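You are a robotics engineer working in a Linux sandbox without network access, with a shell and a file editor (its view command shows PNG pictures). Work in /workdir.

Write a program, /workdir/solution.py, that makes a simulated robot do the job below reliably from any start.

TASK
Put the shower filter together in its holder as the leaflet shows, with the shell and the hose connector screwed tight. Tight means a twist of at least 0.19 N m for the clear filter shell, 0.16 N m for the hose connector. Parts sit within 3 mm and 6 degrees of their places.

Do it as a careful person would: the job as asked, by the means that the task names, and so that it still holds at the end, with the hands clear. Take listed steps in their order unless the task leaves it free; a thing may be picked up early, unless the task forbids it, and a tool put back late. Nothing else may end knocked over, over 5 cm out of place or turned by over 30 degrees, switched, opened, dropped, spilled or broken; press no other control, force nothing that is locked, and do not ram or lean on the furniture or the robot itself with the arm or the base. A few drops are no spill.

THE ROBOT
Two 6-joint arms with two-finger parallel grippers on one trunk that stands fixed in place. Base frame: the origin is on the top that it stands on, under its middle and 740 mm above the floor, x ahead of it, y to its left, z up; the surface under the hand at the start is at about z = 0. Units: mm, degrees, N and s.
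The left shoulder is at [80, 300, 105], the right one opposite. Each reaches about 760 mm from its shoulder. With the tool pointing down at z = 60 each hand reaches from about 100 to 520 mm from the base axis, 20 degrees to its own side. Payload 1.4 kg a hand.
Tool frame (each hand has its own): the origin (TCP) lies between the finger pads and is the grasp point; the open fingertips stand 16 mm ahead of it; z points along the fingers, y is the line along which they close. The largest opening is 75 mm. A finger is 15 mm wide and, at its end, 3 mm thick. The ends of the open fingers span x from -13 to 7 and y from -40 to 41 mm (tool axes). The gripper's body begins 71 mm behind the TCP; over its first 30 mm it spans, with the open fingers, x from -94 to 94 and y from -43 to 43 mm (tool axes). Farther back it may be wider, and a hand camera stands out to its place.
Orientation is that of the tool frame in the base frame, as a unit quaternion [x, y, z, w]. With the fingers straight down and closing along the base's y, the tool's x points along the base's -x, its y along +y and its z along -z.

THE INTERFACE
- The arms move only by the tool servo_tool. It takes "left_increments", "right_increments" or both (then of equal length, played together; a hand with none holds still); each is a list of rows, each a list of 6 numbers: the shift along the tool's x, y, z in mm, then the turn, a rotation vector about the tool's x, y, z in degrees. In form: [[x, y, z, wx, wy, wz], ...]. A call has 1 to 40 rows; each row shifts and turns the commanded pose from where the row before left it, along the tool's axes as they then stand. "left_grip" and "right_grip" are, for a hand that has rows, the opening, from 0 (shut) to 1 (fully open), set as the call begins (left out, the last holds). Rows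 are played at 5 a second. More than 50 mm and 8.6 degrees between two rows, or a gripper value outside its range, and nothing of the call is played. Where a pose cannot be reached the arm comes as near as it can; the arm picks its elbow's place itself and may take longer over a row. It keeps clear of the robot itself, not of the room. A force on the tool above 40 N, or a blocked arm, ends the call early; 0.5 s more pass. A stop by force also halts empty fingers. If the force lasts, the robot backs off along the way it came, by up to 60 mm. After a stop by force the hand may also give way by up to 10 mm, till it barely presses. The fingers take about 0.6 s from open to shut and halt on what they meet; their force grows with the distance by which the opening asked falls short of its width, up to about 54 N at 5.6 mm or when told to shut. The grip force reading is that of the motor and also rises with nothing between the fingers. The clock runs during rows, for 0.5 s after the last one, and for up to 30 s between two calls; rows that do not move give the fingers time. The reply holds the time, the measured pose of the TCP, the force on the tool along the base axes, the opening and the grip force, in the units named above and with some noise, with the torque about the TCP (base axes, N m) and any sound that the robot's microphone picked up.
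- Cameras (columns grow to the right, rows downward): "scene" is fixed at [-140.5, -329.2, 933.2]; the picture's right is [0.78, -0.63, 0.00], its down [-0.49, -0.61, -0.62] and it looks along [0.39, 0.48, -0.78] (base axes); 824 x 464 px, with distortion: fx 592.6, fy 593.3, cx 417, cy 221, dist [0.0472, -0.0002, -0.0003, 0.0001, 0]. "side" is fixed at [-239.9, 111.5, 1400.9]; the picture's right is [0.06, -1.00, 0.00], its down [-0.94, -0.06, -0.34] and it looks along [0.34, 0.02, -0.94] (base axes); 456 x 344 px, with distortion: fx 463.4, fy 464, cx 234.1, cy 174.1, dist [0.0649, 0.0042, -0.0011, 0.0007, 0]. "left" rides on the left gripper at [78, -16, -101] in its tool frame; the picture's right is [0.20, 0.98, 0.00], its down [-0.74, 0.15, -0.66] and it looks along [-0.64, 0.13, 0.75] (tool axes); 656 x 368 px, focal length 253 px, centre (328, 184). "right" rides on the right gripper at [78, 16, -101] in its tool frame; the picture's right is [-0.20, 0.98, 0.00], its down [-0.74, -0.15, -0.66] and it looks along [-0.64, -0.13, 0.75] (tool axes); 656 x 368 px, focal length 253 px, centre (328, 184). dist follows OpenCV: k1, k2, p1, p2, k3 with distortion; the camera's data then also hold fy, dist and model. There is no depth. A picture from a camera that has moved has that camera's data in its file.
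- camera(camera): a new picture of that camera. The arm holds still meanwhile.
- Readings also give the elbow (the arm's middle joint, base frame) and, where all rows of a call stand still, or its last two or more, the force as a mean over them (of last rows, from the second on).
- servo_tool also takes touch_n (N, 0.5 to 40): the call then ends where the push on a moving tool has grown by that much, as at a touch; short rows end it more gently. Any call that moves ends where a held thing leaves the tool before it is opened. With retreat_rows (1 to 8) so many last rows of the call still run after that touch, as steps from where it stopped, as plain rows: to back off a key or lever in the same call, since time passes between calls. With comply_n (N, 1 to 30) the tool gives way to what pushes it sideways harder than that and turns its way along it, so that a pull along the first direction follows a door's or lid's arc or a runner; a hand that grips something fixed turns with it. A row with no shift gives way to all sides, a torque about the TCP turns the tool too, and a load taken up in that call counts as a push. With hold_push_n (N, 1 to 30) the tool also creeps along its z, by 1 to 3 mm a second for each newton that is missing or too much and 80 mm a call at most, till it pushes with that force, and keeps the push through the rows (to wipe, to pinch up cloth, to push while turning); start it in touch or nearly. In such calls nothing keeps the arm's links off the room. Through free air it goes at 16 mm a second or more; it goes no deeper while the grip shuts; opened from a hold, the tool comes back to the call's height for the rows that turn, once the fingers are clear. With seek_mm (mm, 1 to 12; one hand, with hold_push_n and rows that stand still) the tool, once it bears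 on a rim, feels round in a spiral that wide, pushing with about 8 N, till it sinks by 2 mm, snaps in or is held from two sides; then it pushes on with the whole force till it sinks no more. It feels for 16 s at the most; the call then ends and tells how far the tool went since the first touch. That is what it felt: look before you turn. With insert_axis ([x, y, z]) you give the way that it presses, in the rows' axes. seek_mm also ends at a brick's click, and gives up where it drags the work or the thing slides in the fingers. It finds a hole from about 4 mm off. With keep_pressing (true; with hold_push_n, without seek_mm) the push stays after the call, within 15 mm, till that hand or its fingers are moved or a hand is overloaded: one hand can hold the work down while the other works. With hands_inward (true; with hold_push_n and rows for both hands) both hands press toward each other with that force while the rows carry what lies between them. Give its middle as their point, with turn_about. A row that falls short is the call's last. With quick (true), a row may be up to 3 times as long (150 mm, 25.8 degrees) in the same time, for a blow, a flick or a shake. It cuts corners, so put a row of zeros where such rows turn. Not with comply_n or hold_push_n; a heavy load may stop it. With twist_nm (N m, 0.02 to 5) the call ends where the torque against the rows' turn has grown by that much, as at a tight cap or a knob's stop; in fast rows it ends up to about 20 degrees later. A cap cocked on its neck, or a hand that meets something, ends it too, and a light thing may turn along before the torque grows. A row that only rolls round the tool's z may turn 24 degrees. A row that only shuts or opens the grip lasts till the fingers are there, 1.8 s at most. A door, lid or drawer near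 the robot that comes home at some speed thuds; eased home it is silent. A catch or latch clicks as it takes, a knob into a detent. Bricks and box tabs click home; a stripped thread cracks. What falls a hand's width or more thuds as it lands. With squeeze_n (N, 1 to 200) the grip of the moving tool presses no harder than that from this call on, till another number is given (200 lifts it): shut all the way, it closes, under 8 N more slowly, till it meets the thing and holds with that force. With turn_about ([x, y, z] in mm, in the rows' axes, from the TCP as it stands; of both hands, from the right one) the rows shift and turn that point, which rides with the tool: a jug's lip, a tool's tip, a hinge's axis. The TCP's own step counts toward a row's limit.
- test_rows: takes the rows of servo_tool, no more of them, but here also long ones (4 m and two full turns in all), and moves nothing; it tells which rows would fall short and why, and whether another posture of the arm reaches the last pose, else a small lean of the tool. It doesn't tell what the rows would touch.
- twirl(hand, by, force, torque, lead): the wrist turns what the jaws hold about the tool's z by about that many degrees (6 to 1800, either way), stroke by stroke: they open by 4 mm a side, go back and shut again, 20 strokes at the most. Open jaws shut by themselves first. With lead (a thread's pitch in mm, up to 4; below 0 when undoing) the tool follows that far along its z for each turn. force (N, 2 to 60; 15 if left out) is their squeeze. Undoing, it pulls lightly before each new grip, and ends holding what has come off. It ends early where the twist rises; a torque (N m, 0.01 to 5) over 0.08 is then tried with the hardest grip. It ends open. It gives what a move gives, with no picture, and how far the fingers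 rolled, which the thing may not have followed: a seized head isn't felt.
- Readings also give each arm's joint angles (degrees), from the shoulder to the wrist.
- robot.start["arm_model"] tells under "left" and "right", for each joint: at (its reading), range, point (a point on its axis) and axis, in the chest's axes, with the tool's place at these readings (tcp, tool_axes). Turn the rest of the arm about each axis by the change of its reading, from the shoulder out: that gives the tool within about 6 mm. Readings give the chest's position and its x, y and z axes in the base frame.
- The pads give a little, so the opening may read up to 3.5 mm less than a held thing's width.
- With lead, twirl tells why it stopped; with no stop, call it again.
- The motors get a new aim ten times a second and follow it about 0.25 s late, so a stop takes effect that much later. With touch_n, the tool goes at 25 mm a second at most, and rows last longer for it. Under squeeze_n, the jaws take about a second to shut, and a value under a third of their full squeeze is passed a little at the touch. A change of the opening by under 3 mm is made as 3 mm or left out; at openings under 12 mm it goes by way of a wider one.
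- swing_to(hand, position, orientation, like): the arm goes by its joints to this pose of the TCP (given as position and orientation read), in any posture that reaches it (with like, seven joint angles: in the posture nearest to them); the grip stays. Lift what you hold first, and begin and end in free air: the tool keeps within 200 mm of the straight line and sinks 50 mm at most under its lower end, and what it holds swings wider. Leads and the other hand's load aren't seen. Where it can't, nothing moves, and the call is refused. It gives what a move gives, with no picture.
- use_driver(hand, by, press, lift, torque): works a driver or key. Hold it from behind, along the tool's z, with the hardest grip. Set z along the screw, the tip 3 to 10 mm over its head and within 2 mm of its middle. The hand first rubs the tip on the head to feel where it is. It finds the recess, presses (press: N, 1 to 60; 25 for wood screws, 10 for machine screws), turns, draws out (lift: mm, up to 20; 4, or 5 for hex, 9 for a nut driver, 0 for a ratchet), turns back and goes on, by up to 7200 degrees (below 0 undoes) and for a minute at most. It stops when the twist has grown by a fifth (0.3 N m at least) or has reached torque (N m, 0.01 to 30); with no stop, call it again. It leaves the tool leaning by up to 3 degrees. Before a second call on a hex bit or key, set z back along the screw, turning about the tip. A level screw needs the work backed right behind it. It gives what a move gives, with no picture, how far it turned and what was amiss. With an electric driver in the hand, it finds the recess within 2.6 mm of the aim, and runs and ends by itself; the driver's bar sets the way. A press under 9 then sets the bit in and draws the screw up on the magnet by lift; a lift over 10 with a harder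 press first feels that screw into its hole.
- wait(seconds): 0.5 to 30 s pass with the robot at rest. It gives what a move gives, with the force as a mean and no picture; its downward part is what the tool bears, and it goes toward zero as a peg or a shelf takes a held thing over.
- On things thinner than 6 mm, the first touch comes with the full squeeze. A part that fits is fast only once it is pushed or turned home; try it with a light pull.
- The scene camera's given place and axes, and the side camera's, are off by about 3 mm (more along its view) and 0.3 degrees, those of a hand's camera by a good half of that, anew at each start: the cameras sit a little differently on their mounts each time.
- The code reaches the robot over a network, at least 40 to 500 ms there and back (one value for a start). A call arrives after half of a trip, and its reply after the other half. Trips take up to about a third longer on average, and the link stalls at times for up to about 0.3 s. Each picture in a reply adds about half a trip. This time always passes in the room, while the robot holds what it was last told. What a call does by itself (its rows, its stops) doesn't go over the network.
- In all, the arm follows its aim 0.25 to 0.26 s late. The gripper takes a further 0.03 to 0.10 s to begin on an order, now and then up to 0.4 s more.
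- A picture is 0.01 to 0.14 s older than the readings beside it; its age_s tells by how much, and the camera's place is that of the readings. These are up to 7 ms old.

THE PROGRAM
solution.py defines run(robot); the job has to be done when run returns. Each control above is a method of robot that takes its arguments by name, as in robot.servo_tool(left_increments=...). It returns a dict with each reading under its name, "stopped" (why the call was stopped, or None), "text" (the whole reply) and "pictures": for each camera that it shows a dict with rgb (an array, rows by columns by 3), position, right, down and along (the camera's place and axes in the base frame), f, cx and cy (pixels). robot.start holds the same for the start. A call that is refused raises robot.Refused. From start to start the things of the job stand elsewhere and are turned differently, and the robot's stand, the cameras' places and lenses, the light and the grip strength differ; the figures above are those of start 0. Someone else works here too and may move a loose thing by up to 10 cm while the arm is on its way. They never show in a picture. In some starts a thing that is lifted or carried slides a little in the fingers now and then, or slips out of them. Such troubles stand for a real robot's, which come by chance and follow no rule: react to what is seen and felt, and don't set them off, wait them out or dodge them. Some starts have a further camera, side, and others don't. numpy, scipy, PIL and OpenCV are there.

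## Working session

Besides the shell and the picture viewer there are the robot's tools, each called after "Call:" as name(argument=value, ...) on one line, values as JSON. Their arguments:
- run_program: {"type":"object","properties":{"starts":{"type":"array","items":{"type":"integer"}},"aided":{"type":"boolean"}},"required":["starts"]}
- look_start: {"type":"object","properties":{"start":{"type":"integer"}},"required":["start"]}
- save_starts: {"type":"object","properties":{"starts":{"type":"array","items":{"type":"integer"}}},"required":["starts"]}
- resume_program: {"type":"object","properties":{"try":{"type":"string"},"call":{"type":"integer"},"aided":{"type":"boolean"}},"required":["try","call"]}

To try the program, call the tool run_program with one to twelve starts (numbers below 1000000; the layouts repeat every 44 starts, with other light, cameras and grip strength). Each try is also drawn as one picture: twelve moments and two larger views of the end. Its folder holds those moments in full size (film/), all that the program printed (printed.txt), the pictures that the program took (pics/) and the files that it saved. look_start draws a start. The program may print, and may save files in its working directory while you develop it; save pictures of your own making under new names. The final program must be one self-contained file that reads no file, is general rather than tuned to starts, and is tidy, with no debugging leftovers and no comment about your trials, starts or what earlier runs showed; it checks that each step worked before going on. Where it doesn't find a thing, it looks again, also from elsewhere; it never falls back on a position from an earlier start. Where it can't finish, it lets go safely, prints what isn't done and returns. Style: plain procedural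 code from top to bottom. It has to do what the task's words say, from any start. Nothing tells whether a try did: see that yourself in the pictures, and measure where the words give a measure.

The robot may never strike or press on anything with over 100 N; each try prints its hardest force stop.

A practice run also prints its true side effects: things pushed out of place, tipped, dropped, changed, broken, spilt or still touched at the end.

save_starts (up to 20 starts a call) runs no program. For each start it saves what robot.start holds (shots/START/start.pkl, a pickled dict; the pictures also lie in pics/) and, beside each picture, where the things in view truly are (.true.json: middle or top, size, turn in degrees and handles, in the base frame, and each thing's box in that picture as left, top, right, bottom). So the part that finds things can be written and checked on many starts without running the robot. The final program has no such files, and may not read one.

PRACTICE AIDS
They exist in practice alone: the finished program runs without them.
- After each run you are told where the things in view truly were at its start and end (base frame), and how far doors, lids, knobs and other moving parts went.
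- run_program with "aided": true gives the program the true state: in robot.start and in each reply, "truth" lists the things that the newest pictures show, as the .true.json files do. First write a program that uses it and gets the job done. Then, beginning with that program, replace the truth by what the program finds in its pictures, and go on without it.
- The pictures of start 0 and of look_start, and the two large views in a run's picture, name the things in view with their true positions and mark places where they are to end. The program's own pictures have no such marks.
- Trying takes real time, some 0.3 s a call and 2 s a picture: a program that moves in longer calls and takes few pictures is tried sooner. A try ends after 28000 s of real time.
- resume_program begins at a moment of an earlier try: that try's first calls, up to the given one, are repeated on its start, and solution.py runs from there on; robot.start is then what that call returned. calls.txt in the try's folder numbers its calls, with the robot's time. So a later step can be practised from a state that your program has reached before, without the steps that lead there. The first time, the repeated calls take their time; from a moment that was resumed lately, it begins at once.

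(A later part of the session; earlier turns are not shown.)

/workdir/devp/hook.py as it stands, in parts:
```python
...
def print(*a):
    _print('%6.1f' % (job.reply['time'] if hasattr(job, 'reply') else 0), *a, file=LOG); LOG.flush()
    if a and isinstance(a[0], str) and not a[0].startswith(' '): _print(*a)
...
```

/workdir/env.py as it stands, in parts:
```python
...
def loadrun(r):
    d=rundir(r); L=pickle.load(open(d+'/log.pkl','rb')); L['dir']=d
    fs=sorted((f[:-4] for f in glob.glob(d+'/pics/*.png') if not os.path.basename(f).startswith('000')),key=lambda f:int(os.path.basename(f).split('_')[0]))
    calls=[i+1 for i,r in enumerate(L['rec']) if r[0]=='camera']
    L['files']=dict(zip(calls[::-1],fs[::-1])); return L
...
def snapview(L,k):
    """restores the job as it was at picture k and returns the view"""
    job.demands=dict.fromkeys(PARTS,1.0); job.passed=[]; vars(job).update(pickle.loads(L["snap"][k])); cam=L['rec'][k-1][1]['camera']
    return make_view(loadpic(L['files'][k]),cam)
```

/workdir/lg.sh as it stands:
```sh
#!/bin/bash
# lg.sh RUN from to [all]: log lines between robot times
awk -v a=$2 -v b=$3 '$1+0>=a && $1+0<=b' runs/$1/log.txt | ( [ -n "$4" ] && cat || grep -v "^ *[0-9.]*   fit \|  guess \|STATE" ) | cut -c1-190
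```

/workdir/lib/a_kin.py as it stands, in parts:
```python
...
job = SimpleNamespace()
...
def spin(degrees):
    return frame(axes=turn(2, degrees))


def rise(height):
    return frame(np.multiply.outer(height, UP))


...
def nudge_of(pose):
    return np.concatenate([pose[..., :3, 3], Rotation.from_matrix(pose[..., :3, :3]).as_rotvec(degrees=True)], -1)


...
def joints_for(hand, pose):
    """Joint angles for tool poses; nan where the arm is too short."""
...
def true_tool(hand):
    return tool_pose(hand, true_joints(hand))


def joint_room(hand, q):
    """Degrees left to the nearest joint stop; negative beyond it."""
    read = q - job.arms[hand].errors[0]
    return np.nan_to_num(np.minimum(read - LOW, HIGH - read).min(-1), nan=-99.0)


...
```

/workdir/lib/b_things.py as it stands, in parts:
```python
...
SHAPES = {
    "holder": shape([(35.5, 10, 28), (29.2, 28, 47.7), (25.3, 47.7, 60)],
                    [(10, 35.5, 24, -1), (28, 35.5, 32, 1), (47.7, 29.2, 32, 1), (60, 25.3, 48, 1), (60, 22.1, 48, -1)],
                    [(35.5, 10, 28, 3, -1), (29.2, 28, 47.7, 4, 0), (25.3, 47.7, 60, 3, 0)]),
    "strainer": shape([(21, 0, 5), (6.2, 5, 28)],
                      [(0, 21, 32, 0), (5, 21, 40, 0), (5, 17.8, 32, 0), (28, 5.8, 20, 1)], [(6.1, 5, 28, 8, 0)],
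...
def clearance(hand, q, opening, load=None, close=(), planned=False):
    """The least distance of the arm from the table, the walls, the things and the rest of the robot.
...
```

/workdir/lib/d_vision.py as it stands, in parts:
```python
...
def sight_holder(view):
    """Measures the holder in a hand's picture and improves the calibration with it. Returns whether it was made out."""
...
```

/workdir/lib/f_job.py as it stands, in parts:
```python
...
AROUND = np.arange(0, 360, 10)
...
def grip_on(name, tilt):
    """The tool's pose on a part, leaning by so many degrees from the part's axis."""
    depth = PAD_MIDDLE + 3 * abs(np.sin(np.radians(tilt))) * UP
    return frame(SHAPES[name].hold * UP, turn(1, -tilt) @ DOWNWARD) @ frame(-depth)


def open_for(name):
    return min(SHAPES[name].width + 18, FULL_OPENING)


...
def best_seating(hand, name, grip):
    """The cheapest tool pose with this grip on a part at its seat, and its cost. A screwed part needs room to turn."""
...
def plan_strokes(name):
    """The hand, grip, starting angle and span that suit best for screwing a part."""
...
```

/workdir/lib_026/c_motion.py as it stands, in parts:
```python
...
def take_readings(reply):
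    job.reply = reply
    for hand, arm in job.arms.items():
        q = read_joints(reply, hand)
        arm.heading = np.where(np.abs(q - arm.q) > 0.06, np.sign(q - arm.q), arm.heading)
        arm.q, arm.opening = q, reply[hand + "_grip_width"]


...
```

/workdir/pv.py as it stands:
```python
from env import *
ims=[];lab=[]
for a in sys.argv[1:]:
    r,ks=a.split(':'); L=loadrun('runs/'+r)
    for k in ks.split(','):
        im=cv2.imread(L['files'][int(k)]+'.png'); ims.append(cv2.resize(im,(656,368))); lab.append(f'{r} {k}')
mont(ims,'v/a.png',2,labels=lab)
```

```bash
cd /workdir && echo == 3; grep -v "  guess\|STATE" runs/029_start3/log.txt | awk '$1+0>215' | cut -c1-190 | head -120; echo == 43;  grep -B14 -A8 "SVD" runs/029_start43/log.txt | cut -c1-190
```

```text
== 3
 219.2   fit 116 pic 69 right sight_holder holder sup 0.37 259 [ 0.4  0.  -0.   0.1  0.2 -0. ] at [300.1 -62.   -0. ]
 219.2   >> review_stack [] call 69
 219.2   fit 117 pic 69 right see_seated strainer sup 0.46 30 [-0.5 -0.6 -3.1  0.  -0.  -0. ] at [299.3 -62.4  46.9]
 219.2    review strainer 0.46 1.0 -3.1404724939328332
 219.2   >> inspect ['core', 'left'] call 69
 233.1   fit 118 pic 72 left fit_on_table sleeve sup 0.00 0 [ 0. -0. -0.  0.  0.  0.] at [ 350.3 -193.1   -2.2]
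 233.1   fit 119 pic 72 left fit_on_table sleeve sup 0.00 0 [ 0. -0.  0.  0.  0.  0.] at [ 350.3 -193.1   -2.2]
 233.1    see_part sleeve 0.0 0.0
 233.1   fit 120 pic 72 left fit_on_table connector sup 0.00 0 [ 0.  0.  0. -0. -0.  0.] at [275.3  56.7   1.7]
 233.1   fit 121 pic 72 left fit_on_table connector sup 0.00 0 [ 0.  0.  0. -0. -0.  0.] at [276.7  53.8   1.7]
 233.1    see_part connector -0.0 0.0
 233.1   detect core pic 72 ['left'] 0.79 (array([359., 188.,  38.]), array([0., 0., 1.])) [([358.0, 189.0, 38.0], 0)]
 233.1   fit 122 pic 72 left fit_on_table core sup 0.60 108 [ 0.2  1.3 -0.1  0.3 -0.2  0. ] at [358.3 188.9   0.3]
 233.1   fit 123 pic 72 left fit_leaning core sup 0.61 108 [ 0.   0.1  0.2  0.1 -0.2  0. ] at [358.3 188.9   0.5]
 233.1   fit 124 pic 72 left fit_on_table core sup 0.57 108 [-0.7  0.5  0.1  0.4 -0.3  0. ] at [358.1 188.8   0.1]
 233.1   fit 125 pic 72 left fit_leaning core sup 0.61 108 [ 0.2  0.1  0.4  0.2 -0.4  0. ] at [358.3 188.9   0.5]
 233.1   fit 126 pic 72 left fit_on_table core sup 0.18 89 [-0.1  2.2  0.1  7.8  0.  -0. ] at [347.  187.2  12.9]
 233.1   fit 127 pic 72 left fit_leaning core sup 0.32 88 [-17.1   0.   -2.2   0.1  26.3  -0. ] at [344.8 186.9  30. ]
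 233.1   fit 128 pic 72 left fit_on_table core sup 0.13 109 [0.4 7.6 2.4 7.7 0.  0. ] at [419.5 196.4  12.4]
 233.1   fit 129 pic 72 left fit_leaning core sup 0.24 108 [ 10.9   0.2   9.4   0.1 -26.1   0. ] at [410.2 195.1   1.5]
 233.1  plan core left 15 True 3 upright
 233.1   >> take ['core'] call 72
 240.9   fit 130 pic 75 left fit_on_table core sup 0.56 108 [ 1.6  0.3 -2.  -0.2 -0.3 -0. ] at [357.1 189.   -1.7]
 240.9   fit 131 pic 75 left fit_on_table core sup 0.56 108 [-1.1 -0.2 -2.  -0.2 -0.3 -0. ] at [357.1 189.   -1.8]
 240.9    see_part core 0.67 0.56
 246.2   fit 132 pic 78 left fit_on_table core sup 0.46 109 [ 1.2  1.5 -0.3 -0.  -0.2 -0. ] at [358.8 190.   -2. ]
 246.2   fit 133 pic 78 left fit_on_table core sup 0.46 109 [ 1.2  1.5 -0.3 -0.  -0.2 -0. ] at [358.8 190.   -2. ]
 246.2    see_part core 0.74 0.46
 251.3   fit 134 pic 81 left see_load core sup 0.47 62 [-1.4  1.1  1.2 -0.   0.5  0. ] at [355.6 191.5  18.5]
 251.3   fit 135 pic 81 left see_load core sup 0.53 60 [-1.2  1.   1.8  0.4 -4.  -0. ] at [355.8 191.4  19.1]
 251.3   >> seat ['left'] call 81
 251.3 Trouble: the hand cannot reach the holder with the core
 251.3   >> recover [] call 81
 254.6   >> put_down ['left'] call 82
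 254.6   REPLY 83 stopped in row 6 (left hand): the held thing left the tool; the commanded pose is now the measured one ["left joints allow a turn about the tool's z of: [120.0, -120.0]", '
 256.8 Trouble: stopped in row 6 (left hand): the held thing left the tool; the commanded pose is now the measured one
 259.5    dip [352.7 251.5  48.4] 47.78060573329715 [-0.84, 0.2, 0.07]
 262.2    dip [349.9 251.5  36.6] 36.4248010989269 [-1.02, 0.18, 0.02]
 264.9    dip [347.4 252.4  25.8] 24.596557209479357 [-1.2, 0.43, 0.2]
 267.6    dip [344.2 252.   14.1] 13.818071420723335 [-0.99, 0.01, 0.09]
 270.3    dip [340.5 252.8   3.1] 2.086638771149758 [-1.06, 0.24, -0.02]
 272.9    dip [335.4 254.5  -8.6] -8.868311498586152 [-1.48, 0.33, -0.15]
 275.6    dip [330.1 255.6 -20.2] -20.63289166177651 [-1.66, 0.37, -0.02]
 278.3    dip [323.8 256.7 -31.8] -32.22717618760841 [-1.6, 0.18, 0.12]
 281.0    dip [323.  255.9 -37.4] -43.84341019962247 [-1.2, 0.94, 5.39]
 283.7    dip [324.4 255.6 -37.2] -49.438573675723596 [-1.05, 1.09, 8.45]
 283.7   >> let_go ['left'] call 93
 299.3   fit 136 pic 99 right sight_holder holder sup 0.36 264 [ 0.1 -0.5  0.6 -0.1  0.1 -0.1] at [299.9 -62.3   0.6]
 299.3   >> review_stack [] call 99
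 299.3   fit 137 pic 99 right see_seated strainer sup 0.49 30 [-0.4 -0.6 -2.6  0.  -0.  -0. ] at [299.2 -62.3  47.4]
 299.3    review strainer 0.49 1.0 -2.6391946159024613
 299.3   >> inspect ['core', 'left'] call 99
 310.4   fit 138 pic 102 left fit_on_table sleeve sup 0.00 0 [ 0. -0.  0.  0.  0.  0.] at [ 350.3 -193.1   -2.2]
 310.4   fit 139 pic 102 left fit_on_table sleeve sup 0.00 0 [ 0. -0.  0.  0.  0.  0.] at [ 350.3 -193.1   -2.2]
 310.4    see_part sleeve 0.0 0.0
 310.4   fit 140 pic 102 left fit_on_table connector sup 0.00 0 [ 0.  0.  0. -0. -0.  0.] at [276.7  53.8   1.7]
 310.4   fit 141 pic 102 left fit_on_table connector sup 0.00 0 [ 0.  0.  0. -0. -0.  0.] at [276.7  53.8   1.7]
 310.4    see_part connector -0.0 0.0
 310.4   detect core pic 102 ['left'] 0.84 (array([347., 175.,  13.]), array([0.3, 0.9, 0. ])) [([349.0, 171.0, 13.0], 90)]
 310.4   fit 142 pic 102 left fit_on_table core sup 0.02 83 [-6.5  3.8 -0.5 -0.  -0.  -0. ] at [291.  259.  -35.4]
 310.4   fit 143 pic 102 left fit_leaning core sup 0.05 86 [-4.1 -7.6 11.7 11.6 23.6 -0. ] at [289.9 251.3 -23.1]
 310.4   fit 144 pic 102 left fit_on_table core sup 0.18 52 [ 1.5  1.3  0.  -0.   0.   0. ] at [356.7 195.8   0. ]
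 310.4   fit 145 pic 102 left fit_leaning core sup 0.21 50 [ 2.2 -0.8 -4.2  0.8  2.   0. ] at [358.9 194.9  -4.2]
 310.4   fit 146 pic 102 left fit_on_table core sup 0.40 107 [ 1.5  0.  -2.5  2.5  0.2 -0. ] at [336.9 136.7  11.3]
 310.4   fit 147 pic 102 left fit_leaning core sup 0.42 107 [-0.4  0.3 -0.   0.7  1.  -0. ] at [336.6 136.7  11.7]
 310.4   fit 148 pic 102 left fit_on_table core sup 0.38 88 [-1.2  0.6  0.8  1.9  0.  -0. ] at [357.3 210.6  14. ]
 310.4   fit 149 pic 102 left fit_leaning core sup 0.48 87 [ 1.8  1.6  2.4 -1.7  2.4  0. ] at [358.2 207.8  12.2]
 314.9   fit 150 pic 104 left fit_on_table sleeve sup 0.00 0 [ 0. -0.  0.  0.  0.  0.] at [ 350.3 -193.1   -2.2]
 314.9   fit 151 pic 104 left fit_on_table sleeve sup 0.00 0 [ 0. -0.  0.  0.  0.  0.] at [ 350.3 -193.1   -2.2]
 314.9    see_part sleeve -0.0 0.0
 314.9   fit 152 pic 104 left fit_on_table connector sup 0.37 53 [-2.4  0.1 -1.5 -0.1  0.3 -0. ] at [275.6  56.9   0.2]
 314.9   fit 153 pic 104 left fit_on_table connector sup 0.37 53 [-1.1  2.9 -1.7 -0.1  0.2  0. ] at [275.6  56.7   0. ]
 314.9    see_part connector 0.07 0.37
 314.9   detect core pic 104 ['left'] 0.72 (array([349., 172.,  13.]), array([0.3, 1. , 0. ])) [([349.0, 171.0, 13.0], 90)]
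 314.9   fit 154 pic 104 left fit_on_table core sup 0.52 72 [-2.4  0.2  1.5 -0.7 -0.1 -0. ] at [336.8 136.   13.7]
 314.9   fit 155 pic 104 left fit_leaning core sup 0.55 72 [ 1.  -0.6  0.3 -1.4 -2.6  0. ] at [337.4 136.2  12.6]
 314.9   fit 156 pic 104 left fit_on_table core sup 0.06 95 [-2.5  2.8 -0.  -0.  -0.   0. ] at [316.  166.7  -0. ]
 314.9   fit 157 pic 104 left fit_leaning core sup 0.22 106 [ 30.1  -0.3  13.6   0.  -34.1  -0. ] at [346.1 166.4  13.6]
 314.9   fit 158 pic 104 left fit_on_table core sup 0.52 72 [-1.3  2.8 -1.8  1.9  0.  -0. ] at [336.  134.3  14.1]
 314.9   fit 159 pic 104 left fit_leaning core sup 0.54 72 [-1.9  1.1 -0.1  1.3  2.3 -0. ] at [334.9 134.6  16. ]
 314.9   fit 160 pic 104 left fit_on_table core sup 0.53 72 [-1.2 -0.2  1.8  1.9 -0.1 -0. ] at [357.8 206.1  14. ]
 314.9   fit 161 pic 104 left fit_leaning core sup 0.54 72 [ 1.1  0.6  0.2  1.2 -2.3  0. ] at [358.3 205.8  12.9]
 314.9  plan core left 60 False 54 lying
 314.9   >> take ['core'] call 104
 324.5   fit 162 pic 107 left fit_on_table core sup 0.45 72 [-1.   1.5  1.2 -0.  -0.   0. ] at [337.  135.8  15.1]
 324.5   fit 163 pic 107 left fit_on_table core sup 0.45 72 [ 3.3 -0.  -0.2 -0.1 -0.  -0. ] at [335.9 134.2  10.9]
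 324.5    see_part core 0.87 0.45
 329.9   fit 164 pic 110 left fit_on_table core sup 0.48 72 [ 0.5  2.  -0.9 -0.1  0.  -0. ] at [335.9 133.7  10.3]
 329.9   fit 165 pic 110 left fit_on_table core sup 0.48 72 [ 0.5 -0.2 -0.5 -0.1  0.  -0. ] at [335.9 133.7  10.3]
 329.9    see_part core 0.63 0.48
 334.8   fit 166 pic 113 left see_load core sup 0.51 44 [ 0.1  1.4 -1.5 -0.   0.8  0. ] at [334.6 133.1  29.3]
 334.8   fit 167 pic 113 left see_load core sup 0.55 44 [-1.9  1.1 -1.5 -0.1  3.5 -0. ] at [334.9 133.1  31.2]
 334.8   >> put_down ['left'] call 113
 347.5   fit 168 pic 116 left see_load core sup 0.61 44 [ 0.3  0.1 -0.1 -0.1  0.1 -0. ] at [399.  251.3  20. ]
 347.5   fit 169 pic 116 left see_load core sup 0.59 44 [ 0.8  0.1 -0.1 -0.1 -0.5 -0. ] at [399.5 251.3  20. ]
 353.1    dip [399.  248.6  -2.3] -6.999999999999993 [-2.84, 0.22, 3.09]
 353.1   >> let_go ['left'] call 118
 357.2   >> inspect ['core', 'left'] call 120
 364.3   fit 170 pic 122 left fit_on_table sleeve sup 0.00 0 [ 0. -0. -0.  0.  0.  0.] at [ 350.3 -193.1   -2.2]
 364.3   fit 171 pic 122 left fit_on_table sleeve sup 0.00 0 [ 0. -0.  0.  0.  0.  0.] at [ 350.3 -193.1   -2.2]
 364.3    see_part sleeve 0.0 0.0
 364.3   fit 172 pic 122 left fit_on_table connector sup 0.00 0 [ 0. -0. -0.  0. -0.  0.] at [275.6  56.7   0. ]
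 364.3   fit 173 pic 122 left fit_on_table connector sup 0.00 0 [ 0. -0. -0.  0. -0.  0.] at [275.6  56.7   0. ]
 364.3    see_part connector 0.0 0.0
 364.3   detect core pic 122 ['left'] 0.76 (array([400., 247.,  38.]), array([0., 0., 1.])) [([401.0, 249.0, 38.0], 180)]
 364.3   fit 174 pic 122 left fit_on_table core sup 0.58 108 [ 0.6  1.2 -0.1  0.5 -0.2  0. ] at [402.4 247.8  -0.1]
 364.3   fit 175 pic 122 left fit_leaning core sup 0.61 108 [ 0.2  0.2  0.4  0.3 -0.4  0. ] at [402.7 247.9   0.3]
 364.3   fit 176 pic 122 left fit_on_table core sup 0.58 108 [-0.3  0.9 -0.1  0.5 -0.3  0. ] at [402.4 247.8  -0.1]
 364.3   fit 177 pic 122 left fit_leaning core sup 0.61 108 [ 0.2  0.2  0.4  0.2 -0.5 -0. ] at [402.6 247.9   0.3]
 364.3   fit 178 pic 122 left fit_on_table core sup 0.12 89 [ 0.4 -0.6 -0.7 -7.6 -0.  -0. ] at [391.  243.8  12.4]
 364.3   fit 179 pic 122 left fit_leaning core sup 0.33 88 [-25.7  -1.2  -4.7  -1.5  27.8  -0. ] at [387.2 240.9  38.1]
 364.3   fit 180 pic 122 left fit_on_table core sup 0.16 109 [ 0.3 -9.2  3.4 -8.   0.  -0. ] at [458.3 272.   12.5]
 364.3   fit 181 pic 122 left fit_leaning core sup 0.27 108 [  9.   -0.6  11.4  -1.2 -27.8   0. ] at [447.5 268.1   3.4]
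 364.3  plan core left 15 True 3 upright
 364.3   >> take ['core'] call 122
 373.2   fit 182 pic 125 left fit_on_table core sup 0.61 109 [ 1.7  1.6 -2.3  0.1 -0.4  0. ] at [401.5 249.   -2.4]
 373.2   fit 183 pic 125 left fit_on_table core sup 0.61 109 [-1.   1.  -2.3  0.1 -0.4 -0. ] at [401.6 249.   -2.4]
 373.2    see_part core 0.7 0.61
 380.2   fit 184 pic 129 left fit_on_table core sup 0.46 109 [-0.  -0.4  0.1 -0.1 -0.2 -0. ] at [401.5 248.5  -2.3]
 380.2   fit 185 pic 129 left fit_on_table core sup 0.46 109 [-0.  -0.4  0.1 -0.1 -0.2 -0. ] at [401.5 248.5  -2.3]
== 43
 147.5   fit 76 pic 39 right fit_on_table connector sup 0.44 145 [-2.2  0.1  0.4 -0.1 -0.1  0. ] at [ 321.3 -160.3    2.2]
 147.5   fit 77 pic 39 right fit_leaning connector sup 0.46 145 [ 0.  -0.3  0.2 -0.5 -0.3  0. ] at [ 321.3 -160.5    2.3]
 147.5    guess [1.38 1.33 0.44] [ 321. -160.   20.] [0. 0. 1.]
 147.5   fit 78 pic 39 right fit_on_table connector sup 0.46 145 [-1.9 -0.6  2.  -0.1 -0.1  0. ] at [ 321.5 -160.3    2. ]
 147.5   fit 79 pic 39 right fit_leaning connector sup 0.47 145 [-0.  -0.2  0.6 -0.3 -0.5  0. ] at [ 321.4 -160.5    2.6]
 147.5    guess [1.4  1.35 0.46] [ 321. -160.   20.] [-0.  0.  1.]
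 147.5   fit 80 pic 39 right fit_on_table connector sup 0.11 84 [ 0.1  1.2 -4.9  5.8 -0.  -0. ] at [ 308.4 -167.    14.6]
 147.5   fit 81 pic 39 right fit_leaning connector sup 0.23 66 [-7.1  0.9  1.3  1.6 25.2 -0. ] at [ 309.2 -165.6   21.7]
 147.5    guess [0.8 0.8 0.2] [ 324. -160.   14.] [ 0.8  0.3 -0.4]
 147.5   fit 82 pic 39 right fit_on_table connector sup 0.12 137 [-0.5  0.8 -5.1  6.  -0.  -0. ] at [ 337.6 -153.3   15.2]
 147.5   fit 83 pic 39 right fit_leaning connector sup 0.13 137 [-0.1  0.2  0.2  0.5 -1.1  0. ] at [ 337.5 -153.6   15.3]
 147.5    guess [0.56 0.56 0.12] [ 321. -160.   15.] [-0.9 -0.4  0. ]
 147.5   STATE 39 ('strainer',)
 147.5   >> inspect ['strainer', 'right'] call 39
 157.3 Trouble: SVD did not converge
 157.3   >> recover [] call 41
 172.2   fit 84 pic 44 left sight_holder holder sup 0.38 263 [-0.1  0.1  0.1  0.1  0.3  0. ] at [248.9  33.6   0.1]
 172.2   >> review_stack [] call 44
 172.2   STATE 44 ('strainer',)
 172.2   >> inspect ['strainer', 'right'] call 44
 187.5   fit 85 pic 47 right fit_on_table core sup 0.41 29 [-0.7 -1.5  0.   0.   0.   0. ] at [317.5 349.8  -2.8]
 187.5   fit 86 pic 47 right fit_on_table core sup 0.84 27 [-0.2 -2.4  0.   0.   0.   0. ] at [314.1 325.7  -2.8]
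 187.5    see_part core 0.43 0.84
```

```bash
cd /workdir && echo == 8; grep -B45 -A25 "not come tight" runs/029_start8/log.txt | grep -v "seek_on\|<genexpr>" | cut -c1-170; echo == 41;  grep "Trouble\|>> find\|>> recover\| plan \|screwed \|heard\|errors\|>> screw\|>> seat" runs/029_start41/log.txt | cut -c1-170
```

```text
== 8
 501.5   >> seat ['left'] call 212
 508.4   fit 219 pic 214 left sight_holder holder sup 0.00 0 [0. 0. 0. 0. 0. 0.] at [315.   -7.7   0. ]
 508.4   fit 220 pic 214 left see_load shell sup 0.39 141 [-2.6 -0.3 -2.6 -0.2 -0.4  0. ] at [311.9  -4.7 173.1]
 508.4   fit 221 pic 214 left see_load shell sup 0.39 141 [-2.6 -0.3 -2.7 -0.2 -0.4  0. ] at [311.9  -4.7 173.1]
 508.4   fit 222 pic 214 left see_seated sleeve sup 0.54 48 [ 0.6  1.8 -0.2 -0.1  0.  -0. ] at [315.6  -5.9  54.8]
 508.4    off [ 0.03 -5.11 36.5 ] tilt [-0.5  0.5]
 515.7    trimmed [-0.13 -0.07 -0.32]
 515.7   fit 223 pic 218 left sight_holder holder sup 0.52 32 [ 1.7  1.8  0.4 -0.2 -0.   0.2] at [316.7  -6.    0.4]
 515.7   fit 224 pic 218 left see_load shell sup 0.39 142 [ 0.7 -0.  -2.6 -0.  -0.6  0. ] at [316.3  -5.5 133.6]
 515.7   fit 225 pic 218 left see_load shell sup 0.40 142 [ 0.7  0.  -2.7 -0.  -0.6  0. ] at [316.4  -5.6 133.6]
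 515.7   fit 226 pic 218 left see_seated sleeve sup 0.41 19 [ 1.7  1.6  0.  -0.   0.   0. ] at [316.7  -6.1  55. ]
 515.7    off [-0.16  0.21 -2.93] tilt [-1.4  1.2]
 518.8    dip [315.9  -5.8 122.3] 122.0 [-0.72, 0.82, -0.83]
 521.1    low [-1.5  0.6 -2.8] 104.8 [0.99, -2.56, 0.51]
 523.1    low [-0.8  0.6 -2.5] 87.4 [1.22, -2.37, 0.4]
 525.3    low [-0.2  1.6 -2.5] 70.0 [1.6, -2.57, 0.13]
 525.3   fit 227 pic 223 left sight_holder holder sup 0.44 104 [0.6 0.8 1.7 0.3 0.5 0.1] at [315.6  -6.9   1.7]
 525.3   fit 228 pic 223 left see_load shell sup 0.44 142 [-0.2  0.   0.2  0.  -0.1  0. ] at [315.6  -6.6  67. ]
 525.3   fit 229 pic 223 left see_load shell sup 0.44 142 [-0.2  0.   0.2  0.  -0.1  0. ] at [315.6  -6.6  67. ]
 525.3    off [-0.83  1.94  0.16] tilt [ 0.1 -0.3]
 538.6    trimmed [-0.32 -0.1  -0.01]
 538.6   fit 230 pic 230 left sight_holder holder sup 0.45 98 [-0.3  1.   1.3  0.4  0.6  0. ] at [314.6  -6.7   1.3]
 538.6   fit 231 pic 230 left see_load shell sup 0.43 140 [-0.3 -0.1  0.2 -0.   0.  -0. ] at [315.4  -8.8  66.6]
 538.6   fit 232 pic 230 left see_load shell sup 0.43 140 [-0.3 -0.1  0.2 -0.   0.  -0. ] at [315.4  -8.8  66.6]
 538.6    off [-0.55 -0.23 -0.12] tilt [0.1 0.1]
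 541.8    dip [313.6  -6.4  59.2] 52.0 [-1.95, 1.82, 4.3]
 545.9    started [313.2  -7.3  57.5] [0.54, 0.38, 0.06]
 548.4    dip [313.1  -7.8  58.4] 68.53777075856262 [2.65, -3.49, -4.44]
 548.4   >> let_go ['left'] call 233
 552.1   STATE 235 ('shell',)
 552.1   >> screw ['shell'] call 235
 580.6   fit 233 pic 247 right sight_holder holder sup 0.39 120 [ 2.2 -0.6  1.2  0.2 -0.   0.1] at [316.9  -8.3   1.2]
 602.3   fit 234 pic 261 right sight_holder holder sup 0.40 141 [ 0.1 -1.9  1.2  0.3  0.4  0.1] at [315.1  -9.6   1.2]
 602.3    screwed shell False 0.38 7.9
 602.3 Trouble: the shell has not come tight
 602.3   >> recover [] call 261
 605.4   fit 246 pic 263 right sight_holder holder sup 0.42 134 [-0.4 -1.   1.7  0.4  0.3  0.4] at [314.6  -8.9   1.7]
 605.4   >> review_stack [] call 263
 605.4   STATE 263 ('shell',)
 605.4   >> screw ['shell'] call 263
 622.7   fit 247 pic 272 right sight_holder holder sup 0.39 127 [ 0.1 -0.1  0.4  0.3  0.3  0. ] at [315.1  -7.9   0.4]
 644.2   stroke 150 False 57.2 24.1 [-0.61, 0.31, 0.11] 57.896547470513006 [ 1.85 -0.62 -1.7 ]
 663.2   stroke 150 False 58.1 24.5 [-0.31, 0.03, 0.12] 56.64990755697867 [ 0.74 -0.89 -1.83]
 685.0   stroke 150 False 57.8 23.7 [-0.48, 0.08, 0.05] 55.399494924073316 [ 1.75 -1.07 -3.09]
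 702.7   stroke 150 False 57.4 24.0 [0.14, -0.24, 0.07] 54.15231901794378 [ 1.32 -1.02 -1.83]
 719.8   stroke 150 False 58.1 24.0 [-0.47, 0.12, 0.12] 52.90101613906765 [ 1.32 -1.   -0.48]
 736.6   stroke 150 False 57.6 24.0 [-0.44, -0.01, 0.1] 51.654117864096584 [ 1.51 -1.08 -0.68]
 745.7   REPLY 304 stopped in row 20 (right hand): the torque grew by the amount asked; the commanded pose is now the measured one ["right joints allow a turn about the t
 751.3   stroke 89 True 57.6 24.0 [-0.21, -0.1, -0.21] 50.40472842221307 [ 2.03 -0.41  0.95]
 776.4    tight 0.0 [0.23, 0.11, 0.31] 50.4 -0.30000000000001137
 777.6    tight -2.0 [0.17, 0.17, 0.3] 49.8 -2.3000000000000114
 778.9    tight -4.0 [0.18, 0.16, 0.35] 49.3 -4.0
 780.1    tight -6.0 [0.16, 0.13, 0.38] 49.2 -6.0
 781.4    tight -8.0 [0.21, 0.14, 0.38] 49.7 -8.0
 782.7    tight -10.0 [0.15, 0.29, 0.4] 50.1 -10.0
 784.0    tight -12.0 [0.05, 0.31, 0.36] 49.7 -11.899999999999977
 785.2    tight -14.0 [-0.06, 0.53, 0.71] 50.1 -11.899999999999977
 785.2   stroke 12 True 57.4 50.1 [-0.06, 0.53, 0.71] 50.0 [ 1.2   1.59 -1.29]
 794.2   fit 248 pic 329 right sight_holder holder sup 0.38 138 [0.7 1.  3.3 0.2 0.4 0.5] at [315.9  -6.6   3.3]
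== 41
 158.3  plan connector left 10 False 65 upright
 226.1  plan strainer right 10 True 37 upright
 249.1   >> seat ['right'] call 87
 312.0  plan core left 15 True 1 upright
 331.6   >> seat ['left'] call 128
 512.8  plan sleeve right 25 True 6 upright
 539.5   >> seat ['right'] call 240
 594.8  plan shell left 90 False 194 lying
 625.8  plan shell left 55 False 41 lying
 667.5  plan shell left 20 True 4 upright
 685.0   >> seat ['left'] call 312
 754.7   >> screw ['shell'] call 348
1044.4    screwed shell True 0.44 -1.4
1057.1  plan connector left 15 True 21 upright
1071.9   >> seat ['left'] call 505
1181.8   >> screw ['connector'] call 562
1438.6    screwed connector True 0.49 0.1
1445.2 The filter is together and screwed tight.
1445.2   errors {'left': array([ 1.2, -0.2,  0.8,  0.1, -2. , -2.8]), 'right': array([-1.3, -0. ,  0.6,  0.5,  1.7, -2.5])} [304.71  40.26   0.  ] [1.2  1.24 0.  ]
```

```bash
cd /workdir && cat > /tmp/d1.py <<'EOF'
from env import *
vars(job).update(pickle.load(open('runs/029_start3/state/81.pkl','rb')))
hand='left'; name='core'; arm=job.arms[hand]; part=SHAPES[name]
print({k:v[:3,3].round() for k,v in job.things.items()}, job.seated, arm.barred)
print(nudge_of(arm.load[1]@grip_on(name,15)))
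for grip in (grip_on(name,15), inv(arm.load[1])):
    print(best_seating(hand,name,grip)[1])
    poses = job.things["holder"] @ rise(part.seat) @ spin(AROUND) @ grip
    runs = rise(np.linspace(part.gates[0][0] - part.seat + 18, 0, 3)) @ poses[:, None]
    q=joints_for(hand,runs); print(joint_room(hand,q).min(1).round()); print(clearance(hand,q,open_for(name),close=['holder']+job.seated,planned=True).min(1).round())
L=loadrun('runs/029_start8')
for i in range(247,258):
    k,kw,o=L['rec'][i]; print(i+1,k,{a:b for a,b in kw.items() if 'incr' not in a},len(kw.get('right_increments',[])),o.get('time'),o.get('right_grip_width'),o.get('right_finger_force'),o.get('stopped'))
EOF
PYTHONPATH=. python3 /tmp/d1.py; ./lg.sh 029_start41 331 505 | grep -v "  fit " | head -80
```

```text
 331.6   >> seat ['left'] call 128
 336.5    off [-0.59 -3.15 33.41] tilt [0.1 0.4]
 341.7    trimmed [0.32 0.15 1.19]
 341.7    off [-0.77  0.17  0.69] tilt [-0.4  0.4]
 344.3    trimmed [0.19 0.4  0.95]
 344.3    off [-0.27  0.1   0.91] tilt [-0.6  0.5]
 347.4    dip [303.5  41.6  75.2] 70.0 [-1.22, 1.25, 2.31]
 349.8    dip [303.4  41.3  74.4] 66.0 [-1.96, 1.73, 4.19]
 352.1    dip [303.8  40.4  86.9] 87.0 [0.77, -1.36, 0.0]
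 352.1    off [ 0.07 -1.    1.97] tilt [-0.8  0.6]
 354.7    trimmed [-0.31  0.08  2.07]
 354.7    off [-0.44  0.1   2.12] tilt [-0.8  0.5]
 357.7    dip [303.7  42.3  74.8] 70.0 [-1.24, 1.53, 3.25]
 360.1    dip [303.7  42.1  74.5] 66.0 [-2.05, 1.91, 4.38]
 362.5    dip [304.1  41.1  87.4] 87.0 [0.71, -1.1, -0.78]
 362.5    off [-0.32  0.3   2.31] tilt [-0.7  0.4]
 365.5    dip [303.9  41.4  75.2] 70.0 [-1.61, 1.29, 2.32]
 367.9    dip [303.8  41.2  74.4] 66.0 [-2.18, 2.11, 4.41]
 370.3    dip [304.4  40.3  87.7] 87.0 [0.75, -0.95, -0.18]
 370.3    off [-0.56 -1.83  2.89] tilt [-0.9  0.6]
 378.9    trimmed [-0.27  0.27 -1.83]
 378.9    off [-0.38  0.52 -1.91] tilt [-0.4 -0.3]
 387.4    trimmed [-0.19  0.06 -2.11]
 387.4    off [-0.07  0.06 -2.47] tilt [-0.1 -0.6]
 405.3    trimmed [-0.82  1.63  2.06]
 405.3    off [-0.75  1.76  2.46] tilt [-1.1  2. ]
 421.9    trimmed [-0.83  0.84 -0.95]
 421.9    off [-0.84  0.84 -0.95] tilt [-0.5  2.2]
 438.5    trimmed [-0.43  0.21 -0.71]
 440.9    dip [304.3  43.   74.7] 70.0 [-1.73, 2.2, 3.39]
 443.3    dip [304.5  42.6  74.5] 66.0 [-2.65, 2.35, 5.26]
 445.7    dip [305.5  42.1  85.9] 87.0 [0.87, -1.01, -0.3]
 445.7    off [2.28 1.67 0.79] tilt [-0.4  2.4]
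 462.3    trimmed [-0.58  2.22  0.53]
 462.3    off [-0.53  2.18  0.31] tilt [1.  2.4]
 474.2    trimmed [ 0.22 -0.1   1.25]
 474.2    off [ 0.34 -0.16  1.23] tilt [-0.3  1.8]
 477.2    dip [303.2  40.7  74.3] 70.0 [-2.14, 2.32, 3.28]
 479.6    dip [303.2  40.6  74.2] 66.0 [-2.37, 2.31, 5.04]
 482.0    dip [304.   39.9  86.4] 87.0 [0.98, -0.74, -0.59]
 482.0    off [-1.6   0.19  1.45] tilt [-0.3  1.9]
 488.6    trimmed [0.35 0.11 1.78]
 488.6    off [0.17 0.05 1.74] tilt [-0.6  1.7]
 491.7    dip [305.3  40.7  69. ] 70.0 [-1.17, 0.61, -0.27]
 493.5    low [ 0.5 -1.2  1.3] 59.5 [1.71, -1.95, 1.0]
 495.3    low [ 0.8 -1.3  3.2] 50.0 [1.44, -1.78, 0.45]
 495.3   >> let_go ['left'] call 217
 501.4   >> review_stack [] call 221
 501.4    review core 0.49 0.91 -4.0612018204747145
 501.4   >> inspect ['sleeve', 'right'] call 221Traceback (most recent call last):
  File "/tmp/d1.py", line 1, in <module>
    from env import *
  File "/workdir/env.py", line 1, in <module>
    from dev import *
  File "/workdir/dev.py", line 1, in <module>
    import pickle,json,os,cv2,numpy as np
ModuleNotFoundError: No module named 'cv2'
```

```bash
cd /workdir && cp /tmp/d1.py d1.py && python3 d1.py
```

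```text
{'leaflet': array([626., -80.,   0.]), 'holder': array([300., -62.,   0.]), 'sleeve': array([ 350., -193.,   -2.]), 'shell': array([378.,  -2.,  27.]), 'connector': array([277.,  54.,   2.]), 'strainer': array([300., -62.,  50.])} ['strainer'] []
[ 3.75  0.68 -3.55 -0.05 -4.38  0.31]
1.336537755602086
[ -0.  -4.  -8. -12. -17. -99. -99. -99. -99. -99. -99. -99. -99. -99. -99. -99. -99. -99. -99. -99. -99. -16. -12.  -7.  -3.   0.   3.   6.   7.   9.   9.   9.   9.   7.   5.   3.]
[33. 33. 33. 33. 33. 33. 33. 33. 33. 33. 33. 33. 33. 33. 33. 33. 33. 33. 33. 33. 33. 33. 33. 33. 33. 33. 33. 33. 33. 33. 33. 33. 33. 33. 33. 33.]
inf
[ -5.  -7.  -9. -11. -13. -15. -17. -19. -20. -27. -37. -47. -57. -57. -47. -37. -26. -20. -18. -17. -15. -13. -11.  -9.  -7.  -5.  -4.  -2.  -1.  -1.  -1.  -1.  -1.  -2.  -3.  -4.]
[30. 30. 30. 30. 30. 30. 30. 30. 30. 30. 30. 30. 30. 30. 30. 30. 30. 30. 30. 30. 30. 30. 30. 30. 30. 30. 30. 30. 30. 30. 30. 30. 30. 30. 30. 30.]
248 servo_tool {} 7 583.2 74.3 0.1 None
249 servo_tool {} 4 584.7 74.3 0.1 None
250 servo_tool {} 4 586.2 74.3 0.1 None
251 servo_tool {} 4 587.6 74.3 0.0 None
252 servo_tool {} 4 589.1 74.3 0.2 None
253 servo_tool {} 4 590.6 74.3 0.1 None
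254 servo_tool {} 4 592.1 74.3 0.1 None
255 servo_tool {} 4 593.5 74.3 0.0 None
256 servo_tool {} 4 595.0 74.3 0.1 None
257 servo_tool {} 4 596.5 74.3 0.0 None
258 servo_tool {'squeeze_n': 25, 'right_grip': 0.0} 6 598.6 37.6 23.0 None
```

```bash
cd /workdir && cat > d1.py <<'EOF'
from env import *
np.set_printoptions(precision=1,suppress=True,linewidth=200)
L=loadrun('runs/029_start8')
v=snapview(L,247); sight_holder(v)
hand,grip,start,span=plan_strokes('shell'); goal=job.things['shell']@spin(start)@grip; print(hand,start,span,joints_for(hand,goal), job.arms[hand].errors[0])
for i in list(range(236,260)):
    k,kw,o=L['rec'][i]
    if k!='servo_tool' or 'right_increments' not in kw: print(i+1,k); continue
    take_readings(o); print(i+1,len(kw['right_increments']),nudge_of(inv(goal)@true_tool(hand)),job.arms[hand].q,o['right_grip_width'],o['right_contact_force'])
EOF
python3 d1.py; python3 pv.py 029_start8:247,261,272
```

```text
right -240.0 150 [ 50.3  26.  -18.6 -10.8   9.4  70.2] [-0.2 -0.   0.3 -3.3  1.2 -0.2]
237 35 [ -5.8  13.5 -34.9   2.2  -0.4  -0.2] [ 51.3  21.4 -20.8  -3.5   7.8  69.5] 74.5 [-5.8, -4.1, 12.8]
238 4 [ -5.8  13.7 -34.3   2.1  -0.4  -0.2] [ 51.3  21.4 -20.6  -3.7   7.8  69.5] 74.3 [-5.7, -2.5, 20.8]
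239 4 [ -4.8  13.1 -35.2   2.5   0.2  -0.4] [ 51.5  21.3 -20.6  -3.8   7.   69.4] 74.5 [-6.5, -3.7, 11.2]
240 4 [ -5.   13.  -35.2   2.7   1.   -0.6] [ 51.9  21.4 -20.7  -3.7   6.2  69.2] 74.3 [-6.6, -4.0, 13.3]
241 4 [ -5.2  13.  -35.    2.9   1.8  -0.7] [ 52.3  21.5 -20.7  -3.7   5.3  68.9] 74.3 [-6.0, -3.4, 12.2]
242 4 [ -5.3  12.9 -34.7   3.1   2.7  -0.9] [ 52.8  21.6 -20.7  -3.7   4.4  68.7] 74.3 [-7.4, -3.6, 12.4]
243 4 [ -5.4  12.9 -34.5   3.3   3.6  -1. ] [ 53.2  21.7 -20.7  -3.7   3.4  68.4] 74.3 [-7.4, -2.8, 12.3]
244 4 [ -5.4  12.9 -34.2   3.5   4.4  -1.1] [ 53.6  21.8 -20.7  -3.7   2.5  68.2] 74.3 [-6.7, -4.4, 12.6]
245 4 [ -5.7  12.9 -34.    3.6   5.7  -1.4] [ 54.2  22.1 -20.9  -3.5   1.2  67.9] 74.3 [-6.9, -3.2, 12.3]
246 4 [ -5.8  12.8 -33.7   4.    7.1  -1.6] [ 54.9  22.3 -20.9  -3.5  -0.2  67.5] 74.3 [-7.4, -1.9, 11.5]
247 camera
248 7 [ -5.6  13.4 -33.3   2.   -0.4  -0.8] [ 51.3  21.4 -20.4  -3.9   7.9  70.2] 74.3 [-5.9, -2.4, 22.6]
249 4 [ -5.3  13.1 -31.8   1.7  -1.1  -0.5] [ 50.9  21.6 -20.3  -3.9   8.7  70.3] 74.3 [-7.1, -2.9, 23.3]
250 4 [ -4.2  12.4 -34.9   2.2  -0.4  -0.7] [ 51.1  21.4 -20.8  -3.6   7.7  70.3] 74.3 [-7.3, -3.8, 14.3]
251 4 [ -4.2  12.4 -35.5   2.2  -0.2  -0.9] [ 51.2  21.5 -20.9  -3.4   7.5  70.2] 74.3 [-7.5, -3.4, 12.1]
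252 4 [ -4.4  12.4 -35.5   2.3   0.1  -0.9] [ 51.4  21.5 -21.   -3.4   7.2  70.1] 74.3 [-7.3, -3.3, 12.9]
253 4 [ -4.4  12.3 -35.3   2.3   0.3  -0.9] [ 51.5  21.6 -21.   -3.4   7.   70. ] 74.3 [-7.6, -3.3, 12.8]
254 4 [ -4.5  12.4 -35.3   2.4   0.5  -0.9] [ 51.6  21.6 -21.   -3.4   6.8  69.9] 74.3 [-6.9, -3.2, 13.4]
255 4 [ -4.5  12.3 -35.3   2.4   0.6  -0.9] [ 51.6  21.6 -21.   -3.4   6.7  69.9] 74.3 [-7.9, -3.0, 13.6]
256 4 [ -4.5  12.3 -35.3   2.4   0.6  -1. ] [ 51.6  21.6 -21.   -3.4   6.7  69.9] 74.3 [-8.2, -3.5, 13.0]
257 4 [ -4.5  12.4 -35.2   2.5   0.9  -1. ] [ 51.8  21.6 -21.   -3.4   6.3  69.8] 74.3 [-7.8, -3.6, 12.8]
258 6 [ -4.6   7.6 -36.2   3.7   0.8  -1.1] [ 51.6  21.4 -20.9  -4.6   6.   70.1] 37.6 [0.4, 0.7, 5.1]
259 2 [ -3.2   7.8 -34.1   3.5   0.9  -1. ] [ 51.4  21.4 -20.4  -4.9   6.   70.1] 75.1 [0.3, 1.7, 0.8]
260 9 [  7.   48.9 -93.6  18.5   7.8 -20. ] [ 56.7  -2.3  -0.8 -14.1  -5.   83.8] 75.1 [1.5, 1.5, 1.0]
```

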